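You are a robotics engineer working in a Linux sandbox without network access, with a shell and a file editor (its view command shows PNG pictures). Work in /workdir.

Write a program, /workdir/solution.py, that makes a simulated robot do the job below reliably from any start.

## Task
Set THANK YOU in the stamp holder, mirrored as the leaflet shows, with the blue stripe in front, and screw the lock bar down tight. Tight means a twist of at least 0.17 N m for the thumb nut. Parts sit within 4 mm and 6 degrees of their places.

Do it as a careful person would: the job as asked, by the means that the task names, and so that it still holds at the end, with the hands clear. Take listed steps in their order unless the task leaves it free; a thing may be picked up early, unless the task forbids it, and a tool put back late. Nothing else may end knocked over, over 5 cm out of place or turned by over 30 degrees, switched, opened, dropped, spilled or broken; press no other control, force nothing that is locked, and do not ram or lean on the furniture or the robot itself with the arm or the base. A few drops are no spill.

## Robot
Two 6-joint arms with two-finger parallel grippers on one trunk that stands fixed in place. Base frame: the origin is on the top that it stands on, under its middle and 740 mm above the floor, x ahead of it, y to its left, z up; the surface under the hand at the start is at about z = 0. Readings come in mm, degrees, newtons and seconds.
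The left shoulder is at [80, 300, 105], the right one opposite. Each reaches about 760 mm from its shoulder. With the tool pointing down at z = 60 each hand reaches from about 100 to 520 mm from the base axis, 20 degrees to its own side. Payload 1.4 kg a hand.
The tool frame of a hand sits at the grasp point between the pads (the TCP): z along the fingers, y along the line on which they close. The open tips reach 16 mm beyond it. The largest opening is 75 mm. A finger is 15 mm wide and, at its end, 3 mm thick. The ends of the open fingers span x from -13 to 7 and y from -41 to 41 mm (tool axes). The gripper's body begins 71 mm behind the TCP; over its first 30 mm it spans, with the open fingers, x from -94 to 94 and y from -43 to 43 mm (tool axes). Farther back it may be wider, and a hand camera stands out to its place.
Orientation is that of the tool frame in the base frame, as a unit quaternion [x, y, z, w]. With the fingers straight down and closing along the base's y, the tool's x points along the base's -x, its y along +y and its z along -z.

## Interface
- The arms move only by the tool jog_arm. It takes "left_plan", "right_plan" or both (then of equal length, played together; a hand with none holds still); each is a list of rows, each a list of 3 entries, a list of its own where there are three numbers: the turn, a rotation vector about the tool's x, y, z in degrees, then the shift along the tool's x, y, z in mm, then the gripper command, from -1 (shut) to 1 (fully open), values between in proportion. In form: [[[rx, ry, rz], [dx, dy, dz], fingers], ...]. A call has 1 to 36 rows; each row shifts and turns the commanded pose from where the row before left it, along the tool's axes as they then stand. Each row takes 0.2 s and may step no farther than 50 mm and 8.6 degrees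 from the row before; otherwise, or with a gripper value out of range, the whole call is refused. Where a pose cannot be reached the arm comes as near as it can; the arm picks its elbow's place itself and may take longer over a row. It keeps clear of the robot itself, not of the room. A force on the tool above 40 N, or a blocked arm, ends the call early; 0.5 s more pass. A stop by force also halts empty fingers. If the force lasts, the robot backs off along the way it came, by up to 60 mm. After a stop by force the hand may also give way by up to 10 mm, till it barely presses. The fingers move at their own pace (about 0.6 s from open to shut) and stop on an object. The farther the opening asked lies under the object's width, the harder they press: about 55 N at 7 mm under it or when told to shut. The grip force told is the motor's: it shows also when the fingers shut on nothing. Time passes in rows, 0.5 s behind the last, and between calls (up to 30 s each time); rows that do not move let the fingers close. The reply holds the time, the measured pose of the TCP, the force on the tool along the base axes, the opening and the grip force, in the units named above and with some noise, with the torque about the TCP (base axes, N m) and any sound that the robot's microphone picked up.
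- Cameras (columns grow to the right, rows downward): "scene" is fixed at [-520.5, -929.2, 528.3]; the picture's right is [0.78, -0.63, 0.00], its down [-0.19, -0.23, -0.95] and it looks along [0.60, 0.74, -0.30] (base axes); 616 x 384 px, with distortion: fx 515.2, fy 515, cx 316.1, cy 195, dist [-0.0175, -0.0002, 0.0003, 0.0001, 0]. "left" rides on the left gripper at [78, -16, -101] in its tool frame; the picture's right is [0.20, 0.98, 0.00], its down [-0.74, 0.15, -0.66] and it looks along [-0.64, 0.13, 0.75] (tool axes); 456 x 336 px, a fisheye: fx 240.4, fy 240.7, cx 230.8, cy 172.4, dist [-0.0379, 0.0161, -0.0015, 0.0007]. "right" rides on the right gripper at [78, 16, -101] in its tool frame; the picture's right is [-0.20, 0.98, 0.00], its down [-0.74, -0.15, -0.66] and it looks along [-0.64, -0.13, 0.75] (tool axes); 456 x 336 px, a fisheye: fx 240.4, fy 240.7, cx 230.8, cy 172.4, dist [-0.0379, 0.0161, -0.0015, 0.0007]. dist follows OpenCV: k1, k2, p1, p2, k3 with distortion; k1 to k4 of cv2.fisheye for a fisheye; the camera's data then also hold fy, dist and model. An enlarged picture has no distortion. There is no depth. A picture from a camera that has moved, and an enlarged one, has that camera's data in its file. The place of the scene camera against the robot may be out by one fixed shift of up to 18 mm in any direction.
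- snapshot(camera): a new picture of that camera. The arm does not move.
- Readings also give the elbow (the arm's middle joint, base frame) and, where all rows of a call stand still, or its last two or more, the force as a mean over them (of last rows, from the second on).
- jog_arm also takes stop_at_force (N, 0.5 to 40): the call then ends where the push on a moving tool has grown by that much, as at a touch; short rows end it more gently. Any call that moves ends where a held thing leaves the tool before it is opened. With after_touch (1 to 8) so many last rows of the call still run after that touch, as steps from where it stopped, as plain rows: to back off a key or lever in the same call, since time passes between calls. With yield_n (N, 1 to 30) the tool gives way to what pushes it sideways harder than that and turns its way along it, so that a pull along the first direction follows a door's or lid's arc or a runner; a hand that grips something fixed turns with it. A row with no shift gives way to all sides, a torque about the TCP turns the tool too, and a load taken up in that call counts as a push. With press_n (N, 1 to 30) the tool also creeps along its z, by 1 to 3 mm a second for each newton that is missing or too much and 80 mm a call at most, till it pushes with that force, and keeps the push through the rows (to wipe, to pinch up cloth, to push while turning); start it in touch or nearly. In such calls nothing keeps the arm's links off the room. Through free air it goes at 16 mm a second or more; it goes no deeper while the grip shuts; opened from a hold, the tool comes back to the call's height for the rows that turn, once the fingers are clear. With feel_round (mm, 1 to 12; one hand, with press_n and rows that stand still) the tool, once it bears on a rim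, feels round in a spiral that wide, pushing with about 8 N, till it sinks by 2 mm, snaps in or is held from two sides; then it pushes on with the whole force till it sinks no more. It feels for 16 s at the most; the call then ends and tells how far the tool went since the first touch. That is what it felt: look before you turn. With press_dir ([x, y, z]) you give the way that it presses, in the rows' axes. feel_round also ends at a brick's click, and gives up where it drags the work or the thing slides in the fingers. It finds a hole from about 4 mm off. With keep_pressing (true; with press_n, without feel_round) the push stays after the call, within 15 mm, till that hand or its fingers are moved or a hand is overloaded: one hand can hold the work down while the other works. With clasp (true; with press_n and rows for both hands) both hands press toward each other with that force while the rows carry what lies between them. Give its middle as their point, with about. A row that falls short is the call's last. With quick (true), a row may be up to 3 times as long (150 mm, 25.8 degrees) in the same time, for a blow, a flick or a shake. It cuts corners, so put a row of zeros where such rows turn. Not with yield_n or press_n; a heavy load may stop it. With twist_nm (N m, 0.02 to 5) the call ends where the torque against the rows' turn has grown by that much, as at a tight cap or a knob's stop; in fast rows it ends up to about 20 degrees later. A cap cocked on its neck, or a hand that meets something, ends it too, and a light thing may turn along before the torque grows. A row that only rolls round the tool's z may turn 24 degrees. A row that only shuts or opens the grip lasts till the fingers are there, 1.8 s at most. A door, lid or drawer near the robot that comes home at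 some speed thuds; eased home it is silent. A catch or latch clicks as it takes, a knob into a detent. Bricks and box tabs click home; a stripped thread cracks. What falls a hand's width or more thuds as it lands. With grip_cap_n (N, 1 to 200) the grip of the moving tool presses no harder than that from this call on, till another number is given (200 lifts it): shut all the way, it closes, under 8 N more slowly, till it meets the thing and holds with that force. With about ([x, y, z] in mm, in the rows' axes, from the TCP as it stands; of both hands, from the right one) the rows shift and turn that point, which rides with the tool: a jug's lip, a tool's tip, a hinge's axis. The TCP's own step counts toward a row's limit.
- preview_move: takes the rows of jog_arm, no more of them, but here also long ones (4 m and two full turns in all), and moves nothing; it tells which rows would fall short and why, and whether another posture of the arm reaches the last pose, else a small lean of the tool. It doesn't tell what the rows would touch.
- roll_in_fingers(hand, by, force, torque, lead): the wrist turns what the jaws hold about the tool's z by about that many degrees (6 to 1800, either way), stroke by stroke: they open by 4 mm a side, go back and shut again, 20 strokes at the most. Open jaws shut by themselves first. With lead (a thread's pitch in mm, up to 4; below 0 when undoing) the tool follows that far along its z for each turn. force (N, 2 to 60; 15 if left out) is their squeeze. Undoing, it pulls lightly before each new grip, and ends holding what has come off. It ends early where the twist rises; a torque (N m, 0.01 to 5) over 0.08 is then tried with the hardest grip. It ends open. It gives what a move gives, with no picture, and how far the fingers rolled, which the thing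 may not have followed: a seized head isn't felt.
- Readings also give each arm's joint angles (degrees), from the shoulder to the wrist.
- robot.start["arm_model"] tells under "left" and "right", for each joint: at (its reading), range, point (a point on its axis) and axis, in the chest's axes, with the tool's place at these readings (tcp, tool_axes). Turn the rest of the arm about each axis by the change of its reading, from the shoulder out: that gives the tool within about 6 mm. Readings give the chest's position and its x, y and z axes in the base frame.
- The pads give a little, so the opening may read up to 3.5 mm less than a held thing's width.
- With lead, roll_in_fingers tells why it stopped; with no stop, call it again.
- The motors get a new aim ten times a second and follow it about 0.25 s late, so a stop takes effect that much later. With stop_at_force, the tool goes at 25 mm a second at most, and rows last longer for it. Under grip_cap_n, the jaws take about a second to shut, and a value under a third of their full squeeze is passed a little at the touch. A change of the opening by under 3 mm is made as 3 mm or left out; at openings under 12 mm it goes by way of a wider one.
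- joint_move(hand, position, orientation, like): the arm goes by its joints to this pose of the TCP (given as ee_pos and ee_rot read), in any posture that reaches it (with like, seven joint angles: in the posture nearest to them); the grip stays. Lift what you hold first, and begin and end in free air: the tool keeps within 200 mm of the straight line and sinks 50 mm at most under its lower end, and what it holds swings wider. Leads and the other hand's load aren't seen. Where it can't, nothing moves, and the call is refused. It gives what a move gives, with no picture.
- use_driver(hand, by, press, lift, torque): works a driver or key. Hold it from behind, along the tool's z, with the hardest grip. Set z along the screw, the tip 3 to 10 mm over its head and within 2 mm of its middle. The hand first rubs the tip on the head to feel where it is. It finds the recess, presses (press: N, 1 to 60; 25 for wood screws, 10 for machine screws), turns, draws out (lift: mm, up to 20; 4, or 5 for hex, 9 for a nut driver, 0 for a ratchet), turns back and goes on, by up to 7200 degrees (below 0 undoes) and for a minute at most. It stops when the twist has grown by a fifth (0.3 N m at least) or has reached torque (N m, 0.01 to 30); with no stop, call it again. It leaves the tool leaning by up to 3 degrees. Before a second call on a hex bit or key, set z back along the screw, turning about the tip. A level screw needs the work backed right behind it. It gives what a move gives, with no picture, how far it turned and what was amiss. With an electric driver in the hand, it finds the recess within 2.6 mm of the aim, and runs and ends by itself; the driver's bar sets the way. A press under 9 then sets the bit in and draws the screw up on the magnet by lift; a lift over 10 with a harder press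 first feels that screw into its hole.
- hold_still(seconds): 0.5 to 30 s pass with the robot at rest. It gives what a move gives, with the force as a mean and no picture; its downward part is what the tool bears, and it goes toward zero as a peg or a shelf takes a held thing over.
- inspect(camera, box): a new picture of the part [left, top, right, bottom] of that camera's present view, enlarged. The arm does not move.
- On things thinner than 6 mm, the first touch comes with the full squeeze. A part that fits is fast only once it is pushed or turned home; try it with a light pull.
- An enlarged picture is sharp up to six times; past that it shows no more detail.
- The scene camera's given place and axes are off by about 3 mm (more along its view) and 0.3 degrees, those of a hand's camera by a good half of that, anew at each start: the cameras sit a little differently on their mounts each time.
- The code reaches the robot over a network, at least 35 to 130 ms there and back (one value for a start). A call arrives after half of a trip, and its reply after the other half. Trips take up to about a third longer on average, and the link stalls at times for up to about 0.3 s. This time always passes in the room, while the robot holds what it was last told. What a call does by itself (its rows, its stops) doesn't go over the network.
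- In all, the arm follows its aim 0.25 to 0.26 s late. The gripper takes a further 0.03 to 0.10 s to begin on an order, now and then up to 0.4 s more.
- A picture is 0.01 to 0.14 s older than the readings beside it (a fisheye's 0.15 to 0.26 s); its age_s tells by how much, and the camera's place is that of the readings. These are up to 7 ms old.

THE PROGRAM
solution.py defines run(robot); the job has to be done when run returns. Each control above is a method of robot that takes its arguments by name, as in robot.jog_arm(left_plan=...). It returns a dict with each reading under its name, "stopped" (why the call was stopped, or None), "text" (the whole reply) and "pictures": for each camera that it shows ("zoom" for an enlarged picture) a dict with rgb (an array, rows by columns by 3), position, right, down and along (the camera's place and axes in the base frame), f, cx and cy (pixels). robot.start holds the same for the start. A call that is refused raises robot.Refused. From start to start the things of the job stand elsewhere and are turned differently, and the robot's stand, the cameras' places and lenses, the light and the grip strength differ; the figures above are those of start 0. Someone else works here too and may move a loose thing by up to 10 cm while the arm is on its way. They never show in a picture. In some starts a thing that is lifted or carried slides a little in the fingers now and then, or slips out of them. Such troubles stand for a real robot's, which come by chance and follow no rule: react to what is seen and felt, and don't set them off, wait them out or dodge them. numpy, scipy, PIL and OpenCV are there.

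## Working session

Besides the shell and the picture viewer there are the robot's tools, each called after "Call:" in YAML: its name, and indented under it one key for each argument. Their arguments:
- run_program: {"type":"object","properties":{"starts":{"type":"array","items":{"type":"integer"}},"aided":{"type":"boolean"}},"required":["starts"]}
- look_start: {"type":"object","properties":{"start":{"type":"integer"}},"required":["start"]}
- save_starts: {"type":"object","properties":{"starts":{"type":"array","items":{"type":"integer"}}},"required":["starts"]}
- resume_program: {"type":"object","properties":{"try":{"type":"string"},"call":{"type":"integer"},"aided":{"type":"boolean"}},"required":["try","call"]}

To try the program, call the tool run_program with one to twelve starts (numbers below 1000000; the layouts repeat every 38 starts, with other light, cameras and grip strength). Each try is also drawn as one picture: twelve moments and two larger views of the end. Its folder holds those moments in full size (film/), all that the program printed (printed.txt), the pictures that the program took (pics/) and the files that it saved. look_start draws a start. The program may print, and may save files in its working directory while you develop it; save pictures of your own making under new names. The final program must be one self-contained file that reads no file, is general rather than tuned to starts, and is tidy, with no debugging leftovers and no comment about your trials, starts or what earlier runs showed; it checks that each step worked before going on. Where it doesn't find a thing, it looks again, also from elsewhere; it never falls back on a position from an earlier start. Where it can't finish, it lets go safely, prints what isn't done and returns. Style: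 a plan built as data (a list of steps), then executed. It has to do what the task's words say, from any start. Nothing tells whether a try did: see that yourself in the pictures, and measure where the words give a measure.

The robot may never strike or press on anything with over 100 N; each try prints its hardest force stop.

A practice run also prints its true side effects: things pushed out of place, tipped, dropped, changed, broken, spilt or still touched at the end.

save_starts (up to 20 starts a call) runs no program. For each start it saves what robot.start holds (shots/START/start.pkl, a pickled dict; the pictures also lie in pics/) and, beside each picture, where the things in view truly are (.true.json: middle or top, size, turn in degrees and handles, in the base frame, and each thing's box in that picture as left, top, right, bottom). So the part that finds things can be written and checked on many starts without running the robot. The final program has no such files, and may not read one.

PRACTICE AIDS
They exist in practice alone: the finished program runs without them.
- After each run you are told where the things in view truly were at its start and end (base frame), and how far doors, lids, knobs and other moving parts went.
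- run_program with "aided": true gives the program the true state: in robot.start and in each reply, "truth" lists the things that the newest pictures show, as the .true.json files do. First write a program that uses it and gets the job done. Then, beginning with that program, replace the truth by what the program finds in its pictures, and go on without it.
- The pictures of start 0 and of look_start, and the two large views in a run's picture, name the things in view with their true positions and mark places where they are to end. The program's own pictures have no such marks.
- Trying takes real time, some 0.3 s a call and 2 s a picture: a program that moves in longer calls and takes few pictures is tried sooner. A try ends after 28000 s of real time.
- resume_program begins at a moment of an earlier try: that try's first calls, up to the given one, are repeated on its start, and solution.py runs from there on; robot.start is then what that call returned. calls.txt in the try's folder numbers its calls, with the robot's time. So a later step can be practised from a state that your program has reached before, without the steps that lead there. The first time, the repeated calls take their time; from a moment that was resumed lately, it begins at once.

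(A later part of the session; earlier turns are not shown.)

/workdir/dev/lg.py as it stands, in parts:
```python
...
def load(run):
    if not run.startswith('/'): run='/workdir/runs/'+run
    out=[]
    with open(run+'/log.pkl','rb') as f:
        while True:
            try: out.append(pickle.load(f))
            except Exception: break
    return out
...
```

```bash
cd /workdir && cat dev/parts/20_view.py; cat dev/hooks.py dev/tracer.py dev/x_drop.py dev/lg.py dev/ed.py
```

```text
# ---------------------------------------------------------------- pictures

# A finger along the tool's z: where, its edges in x, and its thickness.
FINGER = [(16, -7, 6, 3), (-10, -19, 8, 8), (-30, -29, 10, 15), (-50, -45, 13, 24), (-72, -94, 18, 34)]
PALM = corners((-94, -47, -100), (16, 47, -68))


def camera_pose(picture):
    axes = np.array([picture["right"], picture["down"], picture["along"]]).T
    return pose(Rotation.from_matrix(axes).as_matrix(), picture["position"])


def project(picture, points):
    """Pixels of points given in the camera's axes."""
    centre = picture["cx"], picture["cy"]
    if picture.get("model") != "fisheye":
        return points[..., :2] / np.maximum(points[..., 2:], 1e-3) * picture["f"] + centre
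    radius = np.maximum(norm(points[..., :2], -1), 1e-9)
    angle = np.arctan2(radius, points[..., 2])
    angle = angle * (1 + sum(k * angle ** (2 * i + 2) for i, k in enumerate(picture["dist"])))
    return points[..., :2] * (angle / radius)[..., None] * (picture["f"], picture["fy"]) + centre


def sample(image, pixels, smooth=cv2.INTER_LINEAR):
    grid = pixels.reshape(-1, pixels.shape[-2], 2).astype(np.float32)
    values = cv2.remap(image, grid, None, smooth, borderMode=cv2.BORDER_REPLICATE)
    return values.reshape(pixels.shape[:-1] + image.shape[2:])


class View:
    """A picture of a hand's camera; camera() gives the best known pose that it was taken from."""

    def __init__(self, picture, camera, tool, width):
        self.picture, self.camera, self.tool, self.width = picture, camera, tool, width
        self.f = picture["f"]
        self.size = np.array(picture["rgb"].shape[1::-1])
        self.rgb = cv2.GaussianBlur(picture["rgb"].astype(np.float32), (0, 0), 0.7) + 8
        self.grain = 2.5 * np.median(abs(np.log(self.rgb[2:, :, 1] / self.rgb[:-2, :, 1])))
        self.hand = self.hand_mask(2.5, 2.5)

    def pixels(self, points):
        return project(self.picture, points)

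    def fill(self, mask, points):
        """Mark the outline of a convex body given in the camera's axes."""
        outline = np.clip(self.pixels(points), -5000, 5000).round().astype(np.int32)
        cv2.fillConvexPoly(mask, cv2.convexHull(outline), 1)

    def blank(self):
        return np.zeros(self.size[::-1], np.uint8)

    def hand_mask(self, margin, inward):
        mask = self.blank()
        for side, sections in itertools.product((-1, 1), zip(FINGER, FINGER[1:])):
            self.fill(mask, apply(self.tool, [[x, side * (self.width / 2 + y), z + margin]
                                              for z, back, front, thick in sections
                                              for x in (back - margin, front + margin)
                                              for y in (-inward, thick + margin)]))
        self.fill(mask, apply(self.tool, PALM))
        return mask

    def shows(self, pixels):
        index = np.clip(pixels.round().astype(int), 0, self.size - 1)
        return (pixels > 2).all(-1) & (pixels < self.size - 3).all(-1) & (self.hand[index[..., 1], index[..., 0]] == 0)


class Plan:
    """A square of a level plane as one view shows it, redrawn from straight above."""

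    def __init__(self, view, centre, half, z, step):
        self.view, self.z, self.step, self.origin = view, z, step, np.array(centre[:2]) - half
        ticks = np.arange(0, 2 * half, step)
        x, y = np.meshgrid(self.origin[0] + ticks, self.origin[1] + ticks)
        self.points = np.dstack([x, y, np.full_like(x, z)])
        pixels = view.pixels(apply(inv(view.camera()), self.points))
        self.seen = view.shows(pixels)
        self.log = np.log(sample(view.rgb, pixels))
        self.red, self.green, self.blue = np.moveaxis(self.log, -1, 0)
        self.warmth = self.red - self.blue

    def level(self, image, share=50):
        return np.percentile(image[self.seen], share) if self.seen.any() else 0.0

    def disc(self, radius):
        return cv2.getStructuringElement(cv2.MORPH_ELLIPSE, (2 * round(radius / self.step) + 1,) * 2)

    def blobs(self, mask, least, most):
        """The points of each connected part of a mask whose area lies between these bounds."""
        count, labels, stats, _ = cv2.connectedComponentsWithStats((mask & self.seen).astype(np.uint8))
        return [self.points[labels == k][:, :2] for k in range(1, count)
                if least < stats[k, cv2.CC_STAT_AREA] * self.step ** 2 < most]


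def strip_of(points):
    """Pose, length and width of the narrowest rectangle round level points."""
    (x, y), (a, b), angle = cv2.minAreaRect(points.astype(np.float32))
    return flat(x, y, angle if a > b else angle + 90), max(a, b), min(a, b)


# ------------------------------------------------- fitting shapes to edges

# How the logarithms of red, green and blue change across an edge, going outward; the last entry
# is 1 where the change may have either sign.
PLATE, BLUE, RIM = (2.3, .3, -1.7, 0), (.5, .1, -.5, 0), (.33, .34, .33, 0)
WOOD, BRASS, INK, FOLD = (-1, 0, 1, 0), (-.5, 0, .5, 0), (0, .5, 0, 0), (.33, .34, .33, 1)


def edge_points(points, along, outward, look):
    """One row for each point of an edge: place, direction, outward direction and look."""
    return np.hstack([points] + [np.broadcast_to(part, (len(points), np.shape(part)[-1])) for part in (along, outward, look)])


def straight_edge(a, b, outward, look, step, trim=1.2):
    a, b = np.array(a, float), np.array(b, float)
    length = norm(b - a)
    along = (b - a) / length
    return edge_points(a + np.linspace(trim, length - trim, max(3, int(length / step)))[:, None] * along, along, outward, look)


def box_edges(low, high, eye, outline, fold, steps, chamfer=0.0):
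    """The edges of a box that can be seen from eye; its top edges may have a chamfer."""
    ends, edges = np.array([low, high], float), []
    for axis, first, second in itertools.product(range(3), (0, 1), (0, 1)):
        i, j = (axis + 1) % 3, (axis + 2) % 3
        a, faces = ends[0].copy(), np.eye(3)[[i, j]] * [[2 * first - 1], [2 * second - 1]]
        a[[i, j]] = ends[first, i], ends[second, j]
        run, step = (ends[1] - ends[0]) * np.eye(3)[axis], steps[axis]
        facing = faces @ (eye - a) / norm(eye - a)
        lines = a - faces * (chamfer if faces[:, 2].max() > 0 else 0)
        if facing.min() <= 0 < facing.max():
            a = lines[abs(facing).argmax()]
            edges.append(straight_edge(a, a + run, faces.sum(0), outline, step))
        elif facing.min() > 0.15 and fold:
            edges += [straight_edge(b, b + run, faces.sum(0), fold, 2 * step) for b in lines]
    return edges


def round_edge(centre, radius, outward, look, count):
    angles = np.linspace(0, 2 * np.pi, count, endpoint=False)
    radial = np.c_[np.cos(angles), np.sin(angles), np.zeros(count)]
    return edge_points(centre + radius * radial, np.cross((0, 0, 1), radial), outward * radial, look)


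def hidden(points, eye, boxes):
    """Which points have one of the boxes (pose, low corner, high corner) between them and the eye."""
    result = np.zeros(len(points), bool)
    for place, low, high in boxes:
        start = apply(inv(place), points)
        ray = apply(inv(place), eye) - start + 1e-9
        a, b = (low - start) / ray, (high - start) / ray
        result |= np.maximum(np.minimum(a, b).max(1), 0) < np.minimum(np.maximum(a, b).min(1), 1)
    return result


def search_edges(view, place, edges, reach):
    """Look across each edge point.

    Gives how far off the likeliest edges lie and how clear they are, how a turn and shift of the
    shape would move the point across, and whether it is in view. Offsets count in pixels at the
    depth of the shape's origin.
    """
    local = apply(place, edges[:, :3])
    depth = np.maximum(local[:, 2:], 10)
    stride = np.clip(place[2, 3] / depth, .7, 2.5)
    pixels = view.pixels(local)
    along, outward = (view.pixels(local + .1 * edges[:, k:k + 3] @ place[:3, :3].T) - pixels for k in (3, 6))
    along /= norm(along, 1)[:, None] + 1e-9
    normal = along[:, ::-1] * (1, -1)
    normal *= np.sign((outward * normal).sum(1) + 1e-12)[:, None]
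    offsets = np.arange(-2 * reach - 3, 2 * reach + 4) / 2
    grid = pixels[:, None] + offsets[:, None] * (stride * normal)[:, None]
    profile = sum(sample(view.rgb, grid + k * along[:, None], cv2.INTER_CUBIC) for k in (-2, 0, 2)) / 3
    level = ndimage.uniform_filter1d(profile, 25, axis=1, mode="nearest")[:, 2:-2]
    response = np.einsum("nkc,nc->nk", (profile[:, 4:] - profile[:, :-4]) / level, edges[:, 9:12])
    response = np.where(edges[:, 12:] > 0, abs(response), response)
    free = view.shows(grid[:, 2:-2])
    in_view = free[:, free.shape[1] // 2] & (local[:, 2] > 10)
    before, middle, after = response[:, :-2], response[:, 1:-1], response[:, 2:]
    peaks = np.where((middle >= before) & (middle > after) & free[:, :-2] & free[:, 2:], middle, 0)
    offsets = offsets[3:-3] + np.clip((before - after) / np.minimum(before - 2 * middle + after, -1e-9) / 4, -.5, .5)
    best = np.arange(len(edges))[:, None], np.argsort(-peaks)[:, :4]
    strength = np.maximum(peaks[best] - view.grain, 0) * in_view[:, None]
    slope = np.c_[normal, -(normal * local[:, :2]).sum(1, keepdims=True) / depth] * view.f / depth / stride @ place[:3, :3]
    return offsets[best], strength / (strength + .06), np.c_[np.radians(np.cross(edges[:, :3], slope)), slope], in_view


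@dataclass
class Sight:
    """A shape as one view shows it."""
    pose: np.ndarray        # in the camera's axes
    cov: np.ndarray         # of a turn and a shift in the shape's own axes
    score: float            # how well its edges in view were found, from 0 to 1
    shown: float            # share of its edges that are in view
    surprise: float = 0.0


def fit_once(view, shape, start, guess, reach, prior, covers, random):
    place = start
    scale = view.f / max(guess[2, 3], 50)
    slack = max(.8, shape.rough * scale)
    for pixels, count in zip(np.geomspace(max(reach * scale, 3 * slack), 3 * slack, 4), (64, 32, 12, 1)):
        edges = shape.edges(inv(place)[:3, 3])
        total = len(edges)
        edges = edges[~hidden(apply(place, edges[:, :3]), np.zeros(3), covers)]
        if len(edges) < 10:
            return Sight(guess, np.eye(6), 0.0, 0.0)
        offsets, clarity, slope, in_view = search_edges(view, place, edges, round(pixels))
        squares = (slope[:, :, None] * slope[:, None]).reshape(-1, 36)
        drift = to_vector(inv(guess) @ place)
        tries = random.multivariate_normal(np.zeros(6), np.linalg.inv(
            (in_view @ squares).reshape(6, 6) * 24 / (in_view.sum() + 1) / pixels ** 2 + prior), count)
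        tries[0] = 0
        for width in np.geomspace(max(pixels / 5, slack), max(pixels / 15, slack), 6):
            miss = offsets - (tries @ slope.T)[..., None]
            match = clarity * np.exp(-.5 * (miss / width) ** 2)
            miss, match = np.take_along_axis(miss, match.argmax(2)[..., None], 2)[..., 0], match.max(2)
            info = (match @ squares).reshape(-1, 6, 6) / width ** 2
            pull = (match * miss) @ slope / width ** 2 - (drift + tries) @ prior
            tries += np.linalg.solve(info + prior, pull[..., None])[..., 0]
        best = (match.sum(1) - ((drift + tries) ** 2 @ prior).sum(1)).argmax()
        place = place @ from_vector(tries[best])
    ray = np.r_[0, 0, 0, inv(place)[:3, 3] * shape.depth_error]
    cov = (np.linalg.inv(info[best] / 2 + np.eye(6) * 1e-6) + np.outer(ray, ray)
           + np.diag(np.r_[shape.turn_error, .14, .14, .14] ** 2))
    return Sight(place, cov, match[best].sum() / max(in_view.sum(), 10), in_view.sum() / total)


def fit_shape(view, shape, guess, reach, spread, covers=(), starts=1):
    """Fit a shape, guessed in the camera's axes and up to reach mm off; covers are boxes that may hide it."""
    random = np.random.default_rng(0)
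    prior = np.diag(1 / np.array(spread, float) ** 2)
    best = fit_once(view, shape, guess, guess, reach, prior, covers, random)
    for k in range(1, starts):
        start = (guess if k % 2 else best.pose) @ from_vector(random.normal(size=6) * spread / 2)
        best = max(best, fit_once(view, shape, start, guess, reach, prior, covers, random), key=lambda s: s.score * s.shown)
    return best
import numpy as np, functools
def install(P,R):
    J={}
    def wrap(cls,name,before=None,after=None):
        f=getattr(cls,name)
        def g(*a,**k):
            if before: before(*a,**k)
            r=f(*a,**k)
            if after: after(r,*a,**k)
            return r
        setattr(cls,name,g)
    say=lambda *a:print('%4d %4.0f'%(R.n,R.clock),*a)
    xyy=lambda p:'(%.0f %.0f %.0f)'%(p[0,3],p[1,3],P.yaw_of(p))
    wrap(P.Job,'__init__',None,lambda r,j,*a:J.update(j=j))
    co=P.carry_out
    def carry_out(job,title,*a):
        say('=====',title); return co(job,title,*a)
    P.carry_out=carry_out
    def tr(name):
        H=[t for t in R.truth if 'holder' in t['name']]
        if not H: return ''
        H=P.flat(*H[0]['centre'][:2],H[0]['yaw'])@P.shift(y=3.5); o=[]
        for t in R.truth:
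            if 'yaw' not in t or 'centre' not in t: continue
            n=t['name'].replace('letter ','').replace(' block','').replace('lock ','').replace('thumb ','')
            p=P.inv(H)@P.flat(*t['centre'][:2],t['yaw'],t['centre'][2])
            if n.lower()==name.lower() and abs(p[0,3])<100 and abs(p[1,3])<60: o.append('%s[%.0f %.0f %.0f y%.0f t%.0f]'%(n,*p[:3,3],P.yaw_of(p),t['tilt']))
        return 'TRUE '+' '.join(o)
    J['tr']=tr
    def surveyed(r,j): say('holder',xyy(j.holder),' '.join('%s%s%.1f'%(t.shape.name,xyy(t.place),t.weight) for t in j.table.loose),'pics',R.pics)
    wrap(P.Job,'survey',None,surveyed)
    def planned(m,pl,thing,*a):
        g=m.grasp; t=g.pose@P.tool_down(0,0,0,0)
        say('move',thing.shape.name,g.arm.name,'turn %.0f lean %.0f'%(P.yaw_of(t),P.tilt_of(t)*np.sign(np.cos(np.radians(P.yaw_of(t)))*g.pose[0,2]+np.sin(np.radians(P.yaw_of(t)))*g.pose[1,2]+1e-9)),xyy(m.source),'->',xyy(m.target),'effort %.1f'%m.effort,'last' if m.last else 'DETOUR')
    wrap(P.Planner,'next_move',None,planned)
    wrap(P.Job,'approach',None,lambda r,j,t,m:r or say('NOT THERE',t.shape.name))
    wrap(P.Job,'take',None,lambda r,j,s,m:say(' took w%.1f'%j.arm.width,P.to_vector(m.grasp.pose@j.load.held)))
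    fs=P.fit_shape
    def fit_shape(view,shape,guess,*a,**k):
        s=fs(view,shape,guess,*a,**k); J['fit']=(s,P.to_vector(P.inv(guess)@s.pose)); return s
    P.fit_shape=fit_shape
    last=lambda:'%.2f %.2f s%.1f %s'%(J['fit'][0].score,J['fit'][0].shown,J['fit'][0].surprise,J['fit'][1])
    wrap(P.Load,'look',None,lambda r,l:say('  load',last(),P.to_vector(P.inv(l.taken)@l.held)))
    wrap(P.Eyes,'see_holder',None,lambda r,*a,**k:say('  holder',last()))
    wrap(P.Eyes,'find_holder',None,lambda r,e,a,*b:r and say('  find_holder',a.name,last(),xyy(e.calibration.holder)))
    wrap(P.Eyes,'measure',None,lambda r,*a,**k:say('  measure',last()))
    def eased(r,arm,*a,**k):
        j=J['j']
        if j.load: say('  at',P.to_vector(P.inv(j.holder)@j.load.place) if P.apart(j.holder,j.load.place)<100 else j.load.place[:3,3])
    wrap(P.Arm,'ease',None,eased)
    wrap(P.Job,'check_block',None,lambda r,j,a,s,p:say(' check',last(),'OK %.1f'%r[0,3] if r is not None else 'BAD',tr(s.name)))
    wrap(P.Job,'on_studs',None,lambda r,j,a,s,p:say(' on_studs',last(),r if r is None else P.to_vector(r),tr(s.name)))
    wrap(P.Eyes,'see_part',None,lambda r,e,a,s,*b:say('  part',type(s).__name__,last(),r,tr('nut')))
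    wrap(P.Arm,'can_pass',None,lambda r,*a:r or say('  blocked'))
    wrap(P.Job,'best_stroke',None,lambda r,*a:say(' stroke',r[0].name,r[1:]))
    wrap(P.Job,'twist',None,lambda r,j,a,n,*b:say('  twist tz %.2f lead %.2f grip %.0f z %.1f'%(r,a.lead[5],a.reply[a.name+'_grasp_force'],n.place[2,3]),a.lead,np.array(a.reply[a.name+'_force'])))
    wrap(P.Job,'recover',lambda j:say('RECOVER'))
    def jogged(r,arm,rows,**k):
        if 'feel_round' in k: eased(r,arm)
    wrap(P.Arm,'jog',None,jogged)
    R.J=J
    return J
"""dev wrapper: runs prog.run with a trace in out.txt, a picture-free log.pkl"""
import sys,pickle,re,time,contextlib,traceback,functools,resource
import numpy as np, cv2
cv2.setNumThreads(1)
np.set_printoptions(precision=1,suppress=True,linewidth=200)
class Log:
    def __init__(s,robot):
        s.r=robot; s.start=robot.start; s.Refused=robot.Refused; s.log=[]; s.n=0; s.clock=0; s.pics=0; s.truth=[]; s.f=open('log.pkl','wb'); s.add('start',{},robot.start)
    def add(s,n,k,r):
        r=dict(r)
        if r.get('pictures'): r['pictures']={c:dict(p,rgb=cv2.imencode('.jpg',p['rgb'],[1,97,cv2.IMWRITE_JPEG_SAMPLING_FACTOR,cv2.IMWRITE_JPEG_SAMPLING_FACTOR_444])[1]) for c,p in r['pictures'].items()}
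        pickle.dump((n,k,r,None),s.f); s.f.flush()
    def __getattr__(s,n):
        def f(**k):
            try: r=getattr(s.r,n)(**k)
            except s.Refused as e: print('   REFUSED',n,e); raise
            s.n+=1; s.add(n,k,r); s.clock=r.get('clock',s.clock)
            if n in('snapshot','inspect'): s.pics+=1; s.truth=r.get('truth') or []
            elif n!='preview_move':
                odd=[l for l in r['text'].split('\n') if l.strip() and not re.match(r'(clock|left_|right_|chest|left joints allow|right joints allow)',l) and not re.match(r'(done|ran|moved)\b[^;:]*$',l)]
                if odd: print('   #%d %s:'%(s.n,n),' | '.join(odd)[:300])
            return r
        return f
def traced(P,script=None):
    def run(robot):
        out=sys.stdout
        with open('out.txt','w',buffering=1) as f, contextlib.redirect_stdout(f):
            R=Log(robot); import hooks; hooks.install(P,R)
            try: (script or P.run)(R)
            except Exception: traceback.print_exc(file=f); print('CRASH',file=out)
            print('END clock %.0f calls %d pics %d cpu %.0f mem %d'%(R.clock,R.n,R.pics,time.process_time(),resource.getrusage(0).ru_maxrss//1000))
        print(open('out.txt').read().strip().split('\n')[-2][:100])
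    return run
import numpy as np,contextlib
import prog as P
def script(R):
    job=P.Job(R)
    rec=P.Job.recover; dropped=[]
    def recover(j):
        had=j.load; a=j.arm
        if had and not had.is_there():
            at=had.place; print('DROP',had.shape.name,'from',at[:3,3],'rel',P.apply(P.inv(j.holder),at[:3,3]))
            rec(j); c=at[:2,3]; x,y=c-P.arm_foot(a.side)[:2]; a.opening=75; done=False
            for roll,z in((0,130),(-70,100),(70,100)):
                with contextlib.suppress(P.Trouble):
                    j.travel(a,a.joints_near(P.tool_down(*c,z,np.degrees(np.arctan2(y,x))+roll)))
                    a.snapshot()
                    T=[t for t in R.truth if t['name'].lower().replace('letter ','').replace(' block','').split()[-1]==had.shape.name.lower()]
                    if T:
                        t=min(T,key=lambda t:P.norm(t['centre'][:2]-c)); c=np.array(t['centre'][:2]); x,y=c-P.arm_foot(a.side)[:2]
                        if not done: print('DROP lies',t['centre'],t.get('yaw'),t.get('tilt'),'rel',P.apply(P.inv(j.holder),t['centre'])); done=True
                    a.zoom(P.square(c,60)); print('DROP view',R.n)
            dropped.append(1)
        else: rec(j)
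    P.Job.recover=recover
    loc=P.Job.locate
    def locate(j,shape):
        if dropped and j.table.likeliest(shape) is None: raise P.Trouble('dropped')
        return loc(j,shape)
    P.Job.locate=locate
    tw=P.Job.twist
    def twist(j,a,n,s,e,step):
        r=tw(j,a,n,s,e,step)
        if step==1: a.snapshot(); print('        ',R.J['tr']('nut'))
        return r
    P.Job.twist=twist
    for step in P.PLAN:
        try: P.carry_out(job,*step)
        except StopIteration: pass
    print('finished')
import pickle,cv2,numpy as np,glob
def load(run):
    if not run.startswith('/'): run='/workdir/runs/'+run
    out=[]
    with open(run+'/log.pkl','rb') as f:
        while True:
            try: out.append(pickle.load(f))
            except Exception: break
    return out
def pic(r,cam=None):
    p=r['pictures']; c=cam or list(p)[0]
    return dict(p[c],rgb=cv2.imdecode(p[c]['rgb'],1))
def sub(p,a,b,n=1):
    p='/workdir/dev/parts/'+p; s=open(p).read(); assert s.count(a)>=1,(p,a); open(p,'w').write(s.replace(a,b) if n==0 else s.replace(a,b,n))
def between(p,a,b,new):
    p='/workdir/dev/parts/'+p; s=open(p).read(); i=s.index(a); j=s.index(b,i) if b else len(s); open(p,'w').write(s[:i]+new+s[j:])
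```

```bash
cd /workdir/runs/030_start9 && grep -v "^ *[0-9]* *[0-9]*   \(at\|load\|holder\)" out.txt | cut -c1-190 | head -90
```

```text
   0    0 ===== raise the arms
   4    9 ===== find the parts
  27   36   find_holder left 0.60 0.85 s2.0 [ 4.6 -3.2 -0.1 -2.2 -0.8 12.9] (249 18 -96)
  36   43   find_holder left 0.60 1.00 s3.9 [-1.1  0.1 -0.9 -2.8  0.6  3.9] (250 20 -97)
  46   50   find_holder left 0.59 1.00 s2.0 [-0.1  0.2 -0.  -1.  -0.8  1.9] (250 19 -97)
  86   97   find_holder right 0.71 0.66 s3.7 [-6.4 -3.1 -0.2 10.6 -1.5 -8.9] (263 19 -96)
  91  101   find_holder right 0.55 1.00 s3.2 [-0.5  0.7 -0.3  0.8  4.5  8. ] (266 20 -96)
 107  118 ===== measure the arms against the holder
 128  152 ===== set T
 128  152 move T right turn 180 lean 30 (419 -80 -167) -> (283 -27 -96) effort 1.1 last
 133  160   measure 0.62 1.00 s1.2 [-0.3  0.4  0.5 -1.7  0.  -0.7]
 137  172  took w23.1 [-0.3  0.1 -0.1 -1.1 -0.1  0.3]
 153  202  check 0.68 0.81 s0.0 [-0.1  0.6  0.   2.   0.4  0.2] OK 40.9 TRUE t[40 23 29 y0 t0]
 153  202 ===== set H
 153  202 move H left turn 0 lean 10 (108 134 -24) -> (286 -7 -96) effort 0.0 last
 160  213 NOT THERE H
 160  213 move H right turn 180 lean 0 (25 93 -26) -> (286 -7 -96) effort 4.5 last
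 163  218   blocked
 164  218   blocked
 165  218   blocked
 166  218   blocked
 167  218   blocked
 168  218   blocked
 169  218   blocked
 169  218 move H left turn 0 lean 0 (25 93 154) -> (286 -7 -96) effort 5.0 last
 172  220   blocked
 173  220   blocked
 174  220   blocked
 175  220   blocked
 176  220   blocked
 177  220   blocked
 178  220   blocked
 178  220 move H left turn 0 lean 0 (25 93 -26) -> (286 -7 -96) effort 6.1 last
 179  220   blocked
 180  220   blocked
 181  220   blocked
 182  220   blocked
 183  220   blocked
 184  220   blocked
 185  220   blocked
 185  220 move H left turn 90 lean 20 (25 93 154) -> (335 -100 180) effort 3.1 DETOUR
 186  220   blocked
 187  220   blocked
 188  220   blocked
 189  220   blocked
 190  220   blocked
 191  220   blocked
 192  220   blocked
 192  220 move H right turn 180 lean 20 (25 93 -26) -> (286 -7 -96) effort 7.0 last
 195  224   blocked
 196  224   blocked
 197  224   blocked
 198  224   blocked
 199  224   blocked
 200  224   blocked
 201  224   blocked
 201  224 move H right turn 180 lean 0 (25 93 154) -> (286 -7 -96) effort 7.0 last
 202  224   blocked
 203  224   blocked
 204  224   blocked
 205  224   blocked
 206  224   blocked
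 207  224   blocked
 208  224   blocked
 208  224 move H left turn 0 lean 20 (25 93 154) -> (286 -7 -96) effort 8.0 last
 211  228   blocked
 212  228   blocked
 213  228   blocked
 214  228   blocked
 215  228   blocked
 216  228   blocked
 217  228   blocked
 217  228 move H left turn 0 lean 20 (25 93 -26) -> (286 -7 -96) effort 11.5 last
 218  228   blocked
 219  228   blocked
 220  228   blocked
 221  228   blocked
 222  228   blocked
 223  228   blocked
 224  228   blocked
 224  228 move H right turn 0 lean -20 (25 93 -26) -> (335 -100 120) effort 8.7 DETOUR
 227  232   blocked
 228  232   blocked
 229  232   blocked
 230  232   blocked
 231  232   blocked
 232  232   blocked
 233  232   blocked
 233  232 move H left turn 0 lean -20 (25 93 -26) -> (360 100 90) effort 8.7 DETOUR
 236  234   blocked
```

```bash
cd /workdir/runs/030_start9 && grep -v "^ *[0-9]* *[0-9]*   \(at\|load\|holder\|blocked\)" out.txt | cut -c1-170 | sed -n 25,140p; ls; cat printed.txt | head -30
```

```text
 224  228 move H right turn 0 lean -20 (25 93 -26) -> (335 -100 120) effort 8.7 DETOUR
 233  232 move H left turn 0 lean -20 (25 93 -26) -> (360 100 90) effort 8.7 DETOUR
 242  234 move H right turn 180 lean 0 (25 93 -26) -> (286 -7 -96) effort 12.5 last
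 251  237 move H left turn 0 lean 0 (25 93 154) -> (286 -7 -96) effort 13.1 last
 260  240 move H left turn 0 lean -20 (25 93 154) -> (360 100 90) effort 10.6 DETOUR
 269  254   measure 0.66 1.00 s2.4 [ 0.4 -1.  -0.3  1.3  0.2  2.2]
   #270 jog_arm: left hand out of reach, approached as far as the arm can: row 9 (row 9: the arm would meet the robot's body; short by 3.0 mm and 1.0 degrees)
set H: out of reach
 270  257 RECOVER
 273  261 move H left turn 90 lean 20 (25 92 155) -> (335 -100 180) effort 11.2 DETOUR
 280  261 move H left turn 0 lean 0 (25 92 -25) -> (285 -7 -96) effort 14.8 last
 287  261 move H right turn 180 lean 0 (25 92 155) -> (285 -7 -96) effort 16.0 last
 298  274 move H right turn 180 lean 20 (25 92 -25) -> (285 -7 -96) effort 16.2 last
 305  274 move H left turn 0 lean 20 (25 92 155) -> (285 -7 -96) effort 16.7 last
 315  278 move H left turn 0 lean 20 (25 92 -25) -> (285 -7 -96) effort 21.1 last
 322  278 move H right turn 0 lean -20 (25 92 -25) -> (335 -100 120) effort 18.3 DETOUR
 331  282 move H left turn 0 lean -20 (25 92 -25) -> (360 100 90) effort 18.3 DETOUR
 340  285 move H right turn 180 lean 0 (25 92 -25) -> (285 -7 -96) effort 21.4 last
 349  288 move H left turn 0 lean 0 (25 92 155) -> (285 -7 -96) effort 21.6 last
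 358  290 move H left turn 90 lean 20 (25 92 155) -> (335 -100 180) effort 19.2 DETOUR
 365  290 move H left turn 0 lean -20 (25 92 155) -> (360 100 90) effort 19.4 DETOUR
 374  306   measure 0.64 1.00 s1.9 [ 0.3 -0.7  0.3 -0.3 -0.1  1.8]
   #379 jog_arm: left hand out of reach, approached as far as the arm can: row 1 (row 1: the arm would meet the robot's body; short by 3.0 mm and 1.0 degrees)
set H: out of reach
 379  319 RECOVER
 382  323 move H right turn 90 lean 0 (24 92 -25) -> (335 -100 0) effort 19.1 DETOUR
 393  334 move H left turn 90 lean 0 (24 92 155) -> (360 100 180) effort 20.1 DETOUR
 402  337 move H left turn 0 lean 0 (24 92 -25) -> (285 -6 -96) effort 23.1 last
 409  337 move H right turn 180 lean 20 (24 92 -25) -> (285 -6 -96) effort 23.3 last
 418  340 move H right turn 180 lean 0 (24 92 155) -> (285 -6 -96) effort 23.6 last
 425  340 move H left turn 0 lean 20 (24 92 155) -> (285 -6 -96) effort 24.8 last
 434  344 move H left turn 0 lean 20 (24 92 -25) -> (285 -6 -96) effort 28.4 last
 441  344 move H right turn 0 lean -20 (24 92 -25) -> (335 -100 120) effort 25.6 DETOUR
 450  348 move H left turn 0 lean -20 (24 92 -25) -> (360 100 90) effort 25.6 DETOUR
 459  351 move H right turn 180 lean 0 (24 92 -25) -> (285 -6 -96) effort 29.1 last
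 468  354 move H left turn 0 lean 0 (24 92 155) -> (285 -6 -96) effort 29.2 last
 477  357 move H left turn 0 lean -20 (24 92 155) -> (360 100 90) effort 26.9 DETOUR
 485  371   measure 0.64 1.00 s1.4 [ 0.1 -0.6  0.   0.3 -0.   1.1]
set H: the fingers did not get round it
 489  386 RECOVER
 491  389 move H right turn 90 lean 0 (24 92 -25) -> (335 -100 0) effort 27.1 DETOUR
 503  402 move H left turn 90 lean 20 (24 92 155) -> (335 -100 180) effort 27.1 DETOUR
 513  405 move H left turn 90 lean 0 (24 92 155) -> (360 100 180) effort 28.1 DETOUR
 520  405 move H left turn 0 lean 0 (24 92 -25) -> (285 -6 -96) effort 31.1 last
 527  405 move H right turn 180 lean 20 (24 92 -25) -> (285 -6 -96) effort 31.1 last
 536  410 move H right turn 180 lean 0 (24 92 155) -> (285 -6 -96) effort 31.6 last
 543  410 move H left turn 0 lean 20 (24 92 155) -> (285 -6 -96) effort 32.7 last
 552  414 move H right turn 0 lean -20 (24 92 -25) -> (335 -100 120) effort 33.0 DETOUR
 561  417 move H left turn 0 lean -20 (24 92 -25) -> (360 100 90) effort 33.0 DETOUR
 570  420 move H left turn 0 lean 20 (24 92 -25) -> (285 -6 -96) effort 36.4 last
 577  420 move H right turn 180 lean 0 (24 92 -25) -> (285 -6 -96) effort 36.9 last
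 586  424 move H left turn 0 lean 0 (24 92 155) -> (285 -6 -96) effort 37.2 last
 595  427 move H left turn 0 lean -20 (24 92 155) -> (360 100 90) effort 34.9 DETOUR
 603  440   measure 0.66 1.00 s1.5 [ 0.  -0.8  0.   0.2 -0.4  0.7]
set H: the fingers did not get round it
 607  455 RECOVER
 609  459 ===== set A
 609  459 move A right turn 180 lean 10 (228 -119 113) -> (287 14 -96) effort 0.3 last
 620  477   measure 0.62 1.00 s2.3 [ 0.8  1.2  0.2 -1.4  0.1  0.1]
 624  490  took w22.9 [ 0.3 -0.3  0.  -0.7  0.1 -1.2]
 639  521  check 0.67 0.90 s0.0 [-0.9 -0.1  0.2  3.5 -0.5  0.8] OK 5.5 TRUE a[5 21 29 y0 t0]
 639  521 ===== set N
 639  521 move N left turn 0 lean 0 (406 250 62) -> (289 34 -96) effort 0.2 last
 648  534   measure 0.60 0.94 s2.3 [ 0.3 -1.1  0.2  0.8  0.7  1.6]
set N: the fingers did not get round it
 651  548 RECOVER
 653  551 move N left turn 0 lean 0 (408 250 -118) -> (290 34 -96) effort 0.2 last
 660  563 NOT THERE N
 688  598   find_holder left 0.51 0.55 s4.0 [ -0.4  -2.4  -0.8 -10.3  -0.8   0.6] (266 17 -96)
 696  604   find_holder left 0.50 0.91 s3.8 [ 0.4  1.1  0.1 -2.4 -0.7  1.4] (266 17 -96)
 705  609   find_holder left 0.58 0.91 s1.6 [-0.2  0.3 -0.6 -0.2 -0.9 -0. ] (266 18 -96)
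 715  616   find_holder left 0.58 0.92 s3.6 [ 0.3  0.4 -0.6 10.3 -0.1  2.5] (266 18 -96)
 750  657   find_holder right 0.52 0.92 s1.5 [ 0.1 -0.2  0.1 -0.6  2.5  0.8] (266 18 -96)
 769  674 holder (266 18 -96) A(274 315 92)1.2 nut(126 -121 -0)1.1 K(337 183 65)2.5 V(273 315 -89)3.1 heart(292 154 -96)2.5 U(253 195 128)4.4 bar(393 30 58)3.3 heart(109 
set N: it is nowhere to be seen
 769  674 RECOVER
 791  701   find_holder left 0.51 0.90 s2.4 [ 0.5  0.6 -0.4 -1.4 -0.5  0.7] (266 18 -96)
 800  706   find_holder left 0.55 0.92 s2.5 [-0.5  0.4 -0.1 -1.9 -1.5  0.3] (266 18 -96)
 809  713   find_holder left 0.56 0.93 s2.8 [ 0.2  0.3 -0.6  7.4 -1.4  1.5] (266 18 -96)
 845  752   find_holder right 0.58 0.86 s1.1 [ 0.1 -0.2 -0.   0.8  0.6  0.6] (266 18 -96)
 872  776 holder (266 17 -96) A(273 316 92)1.2 U(253 195 127)2.5 K(339 184 65)1.8 heart(293 155 -96)1.9 V(274 316 -89)1.9 bar(392 29 58)2.6 heart(109 48 -7)2.0 H(24 94 15
set N: it is nowhere to be seen
 872  776 RECOVER
 896  804   find_holder left 0.58 0.72 s1.2 [ 0.4 -0.3  0.  -1.1 -0.5 -0.5] (266 17 -96)
 904  810   find_holder left 0.55 0.95 s3.3 [-0.1  0.8  0.1 -2.8 -0.5  1.5] (266 17 -96)
 914  816   find_holder left 0.57 0.91 s1.5 [-0.2  0.3  0.2  4.4 -0.8 -0.5] (266 18 -96)
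 955  859   find_holder right 0.68 0.58 s1.7 [ 0.4  0.   0.2  8.9  0.3 -0.5] (266 17 -96)
 980  881 holder (266 18 -96) V(275 315 -88)1.2 K(338 184 64)2.4 U(254 197 127)1.9 A(274 316 91)1.2 nut(127 -122 0)1.9 bar(392 30 57)3.3 H(22 97 154)2.7 heart(108 50 -7)2
set N: it is nowhere to be seen
 980  881 RECOVER
 980  881 ===== set K
 980  881 move K left turn 0 lean 10 (338 184 64) -> (292 54 -96) effort 0.0 last
 986  888   measure 0.51 0.94 s1.8 [ 0.1  0.4  1.2 -0.7 -0.8  1.6]
set K: the fingers did not get round it
 989  903 RECOVER
 991  906 move K left turn 0 lean -10 (337 186 64) -> (292 54 -96) effort 0.5 last
 997  912   measure 0.56 0.89 s2.3 [ 0.3 -1.   0.2 -0.1  0.   1.7]
set K: the fingers did not get round it
1000  927 RECOVER
1002  930 move K left turn 180 lean 10 (326 184 65) -> (335 125 60) effort 0.1 DETOUR
1008  941   measure 0.45 0.92 s1.2 [ 0.2  0.7  0.1 -0.2 -0.3  0.1]
set K: the fingers did not get round it
1011  956 RECOVER
1013  958 move K left turn -90 lean 10 (317 184 63) -> (335 125 0) effort 0.5 DETOUR
1019  967   measure 0.56 0.88 s1.7 [-0.9 -0.4  0.4 -0.  -1.1 -0.3]
set K: the fingers did not get round it
1022  982 RECOVER
1024  985 ===== set Y
1024  985 move Y right turn 180 lean 20 (409 -146 -178) -> (243 4 -96) effort 0.4 last
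   #1030 jog_arm: heard: thud
1033  996   measure 0.62 1.00 s0.6 [-0.  -0.3 -0.3 -2.3 -2.   0.3]
1035 1005  took w22.9 [ 0.1 -0.1 -0.   1.   0.1 -0.2]
1050 1033  check 0.59 0.97 s0.0 [-0.8  0.2  0.5  3.4 -0.3  0.9] OK 18.9 TRUE y[19 -21 29 y0 t0]
1050 1033 ===== set O
1050 1033 move O right turn 180 lean 20 (42 -107 -64) -> (245 24 -96) effort 1.9 last
1058 1035 move O left turn 90 lean 10 (42 -107 116) -> (185 25 -150) effort 0.6 DETOUR
calls.txt
film
film.png
log.pkl
out.txt
pics
printed.txt
solution.py
finished
```

```bash
cd /workdir/dev && cat rep.py pics.py && cat > /tmp/t1.py <<'E'
import sys; sys.path.insert(0,'/workdir/dev')
import numpy as np, lg
np.set_printoptions(precision=1,suppress=True,linewidth=200)
L=lg.load('030_start9')
for i in list(range(640,654))+list(range(984,992)):
    n,k,r,_=L[i]
    if n=='jog_arm':
        pl=k.get('left_plan') or k.get('right_plan')
        print(i,n,len(pl),pl[-1][2],np.array(r['left_ee_pos']),np.array(r['left_joint angles']),np.array(r['left_force']),r['left_gripper_width'],r['stopped'])
    else:
        T=[(t['name'],t.get('centre'),t.get('yaw'),t.get('tilt')) for t in r.get('truth') or [] if t['name'].endswith(('N block','K block')) or ' N' in t['name'] or ' K' in t['name']]
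        print(i,n,T)
E
python /tmp/t1.py
```

```text
"""replay a logged run through prog up to a call, to get the job state"""
import sys,io,contextlib; sys.path.insert(0,'/workdir/dev')
from lg import *
import prog as P
np.set_printoptions(precision=2,suppress=True,linewidth=200)
class Stop(BaseException): pass
def dec(r):
    r=dict(r)
    if r.get('pictures'): r['pictures']={c:dict(p,rgb=cv2.imdecode(p['rgb'],1)) for c,p in r['pictures'].items()}
    return r
def view(L,i,arm=None,cal=None):
    """stand-alone view with nominal calibration"""
    class R: start=dec(L[0][2])
    cam=L[i][1]['camera']; a=P.Arm(R,cam,cal or P.Calibration())
    j=max(k for k in range(i) if cam+'_gripper_width' in L[k][2]); a.width=L[j][2][cam+'_gripper_width']
    return a.view_of(pic(L[i][2])),a
def draw(v,place,pts,im,col,k=1):
    for p in v.pixels(P.apply(place,pts)): cv2.circle(im,tuple(((p+.5)*k*8).astype(int)),6,col,-1,cv2.LINE_AA,3)
"""pics.py RUN COLS i j-k ... -> /tmp/a.png"""
import sys; sys.path.insert(0,'/workdir/dev')
from lg import *
L=load(sys.argv[1]); cols=int(sys.argv[2]); idx=[]
for a in sys.argv[3:]:
    idx+=list(range(int(a.split('-')[0]),int(a.split('-')[1])+1)) if '-' in a else [int(a)]
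ims=[]
for i in idx:
    if i<len(L) and L[i][2].get('pictures'):
        im=pic(L[i][2])['rgb'][...,::-1]; c=np.zeros((456,456,3),np.uint8); im=im[:456,:456]; c[:im.shape[0],:im.shape[1]]=im
        cv2.putText(c,str(i),(5,20),0,.7,(0,0,255),2); ims.append(c)
while len(ims)%cols: ims.append(ims[0]*0)
cv2.imwrite('/tmp/a.png',np.vstack([np.hstack(ims[i:i+cols]) for i in range(0,len(ims),cols)]))
640 jog_arm 7 -0.016000000000000014 [250. 440. 212.] [-35.3  -5.6   0.   88.8  85.2  91.7   0.4] [ 0.2 -0.3  0.4] 39.4 None
641 preview_move []
642 jog_arm 22 -0.016000000000000014 [249.9 440.  212. ] [-35.3  -5.6   0.   88.8  85.2  91.7   0.4] [ 0.2 -0.1  0.2] 39.4 None
643 jog_arm 1 -0.016000000000000014 [249.9 440.  212. ] [-35.3  -5.6   0.   88.8  85.2  91.7   0.4] [ 0.  -0.2 -0.1] 39.4 None
644 preview_move []
645 jog_arm 11 0.06666666666666665 [397.4 247.6  87.7] [ 3.1 17.1  0.  93.  67.  91.5 61.8] [-0.9  0.5 -0.8] 39.4 None
646 inspect []
647 jog_arm 5 0.01333333333333342 [400.4 248.1  58.9] [ 2.9 18.3  0.  98.  60.3 91.5 62. ] [-1.1  0.3 -0.5] 39.4 None
648 inspect []
649 jog_arm 33 0.01333333333333342 [401.8 252.2  32. ] [  2.4  20.1   0.  101.8  54.9  91.8  62.1] [ 1.2 -0.1  0. ] 39.4 None
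650 jog_arm 15 0.01333333333333342 [403.3 251.7  32.2] [  2.   20.1   0.  101.9  54.4  90.8  61.7] [ 1.4 -0.7  0.2] 39.4 None
651 jog_arm 15 0.01333333333333342 [402.3 252.   32.8] [  1.7  20.1   0.  101.9  54.6  90.3  61.4] [ 1.   0.  -0.8] 39.4 None
652 hold_still []
653 jog_arm 7 0.01333333333333342 [399.9 256.6  75.1] [ 1.6 18.   0.  94.7 64.7 91.8 61.4] [ 0.  -0.5  0.1] 39.4 None
984 inspect []
985 jog_arm 5 0.01333333333333342 [329.3 183.8  58.8] [ 21.4   4.1   0.  114.4  57.8 101.3  82.8] [ 0.5 -0.6 -0.6] 37.0 None
986 inspect []
987 jog_arm 35 0.01333333333333342 [329.6 180.5  32.9] [ 21.8   6.1   0.  118.4  51.9 101.2  84.4] [-0.3  0.2  0.2] 37.0 None
988 jog_arm 15 0.01333333333333342 [331.2 178.8  33.1] [ 21.7   6.    0.  118.5  51.4 100.6  84.1] [1.2 0.1 0.2] 37.0 None
989 jog_arm 15 0.01333333333333342 [331.9 178.4  33.2] [ 21.6   6.    0.  118.5  51.1 100.5  83.6] [ 0.4 -0.9  0.4] 37.0 None
990 hold_still []
991 jog_arm 7 0.01333333333333342 [330.2 182.1  76.3] [ 21.7   3.7   0.  110.7  62.3 101.5  83.5] [-0.5 -0.2 -0.8] 37.0 None
```

```bash
cd /workdir/dev && python pics.py 030_start9 3 646 648 658 984 986 997 && cat > /tmp/t1.py <<'E'
import sys; sys.path.insert(0,'/workdir/dev')
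import numpy as np, lg
np.set_printoptions(precision=1,suppress=True,linewidth=200)
L=lg.load('030_start9')
for i in (646,648,658,984,986,995,997,1006,1008,1017,1019):
    n,k,r,_=L[i]
    print(i,n,[(t['name'],t.get('centre'),t.get('yaw'),t.get('tilt')) for t in r.get('truth') or [] if t['name'][:8] in ('letter n','letter k')])
E
python /tmp/t1.py
```

```text
646 inspect [('letter n block', [408.0, 246.0, 17.0], -119.0, 0), ('letter k block', [338.0, 182.0, 17.0], 64.0, 0)]
648 inspect [('letter n block', [408.0, 246.0, 17.0], -119.0, 0), ('letter k block', [338.0, 182.0, 17.0], 64.0, 0)]
658 jog_arm [('letter n block', [400.0, 249.0, 12.0], -118.0, 90), ('letter k block', [338.0, 182.0, 17.0], 64.0, 0)]
984 inspect [('letter n block', [400.0, 249.0, 12.0], -118.0, 90), ('letter k block', [338.0, 182.0, 17.0], 64.0, 0)]
986 inspect [('letter n block', [400.0, 249.0, 12.0], -118.0, 90), ('letter k block', [338.0, 182.0, 17.0], 64.0, 0)]
995 inspect [('letter n block', [400.0, 249.0, 12.0], -118.0, 90), ('letter k block', [326.0, 182.0, 17.0], 64.0, 0)]
997 inspect [('letter n block', [400.0, 249.0, 12.0], -118.0, 90), ('letter k block', [326.0, 182.0, 17.0], 64.0, 0)]
1006 inspect [('letter n block', [400.0, 249.0, 12.0], -118.0, 90), ('letter k block', [317.0, 185.0, 17.0], 63.0, 0)]
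1008 inspect [('letter n block', [400.0, 249.0, 12.0], -118.0, 90), ('letter k block', [317.0, 185.0, 17.0], 63.0, 0)]
1017 inspect [('letter n block', [400.0, 249.0, 12.0], -118.0, 90), ('letter k block', [309.0, 189.0, 17.0], 63.0, 0)]
1019 inspect [('letter n block', [400.0, 249.0, 12.0], -118.0, 90), ('letter k block', [309.0, 189.0, 17.0], 63.0, 0)]
```

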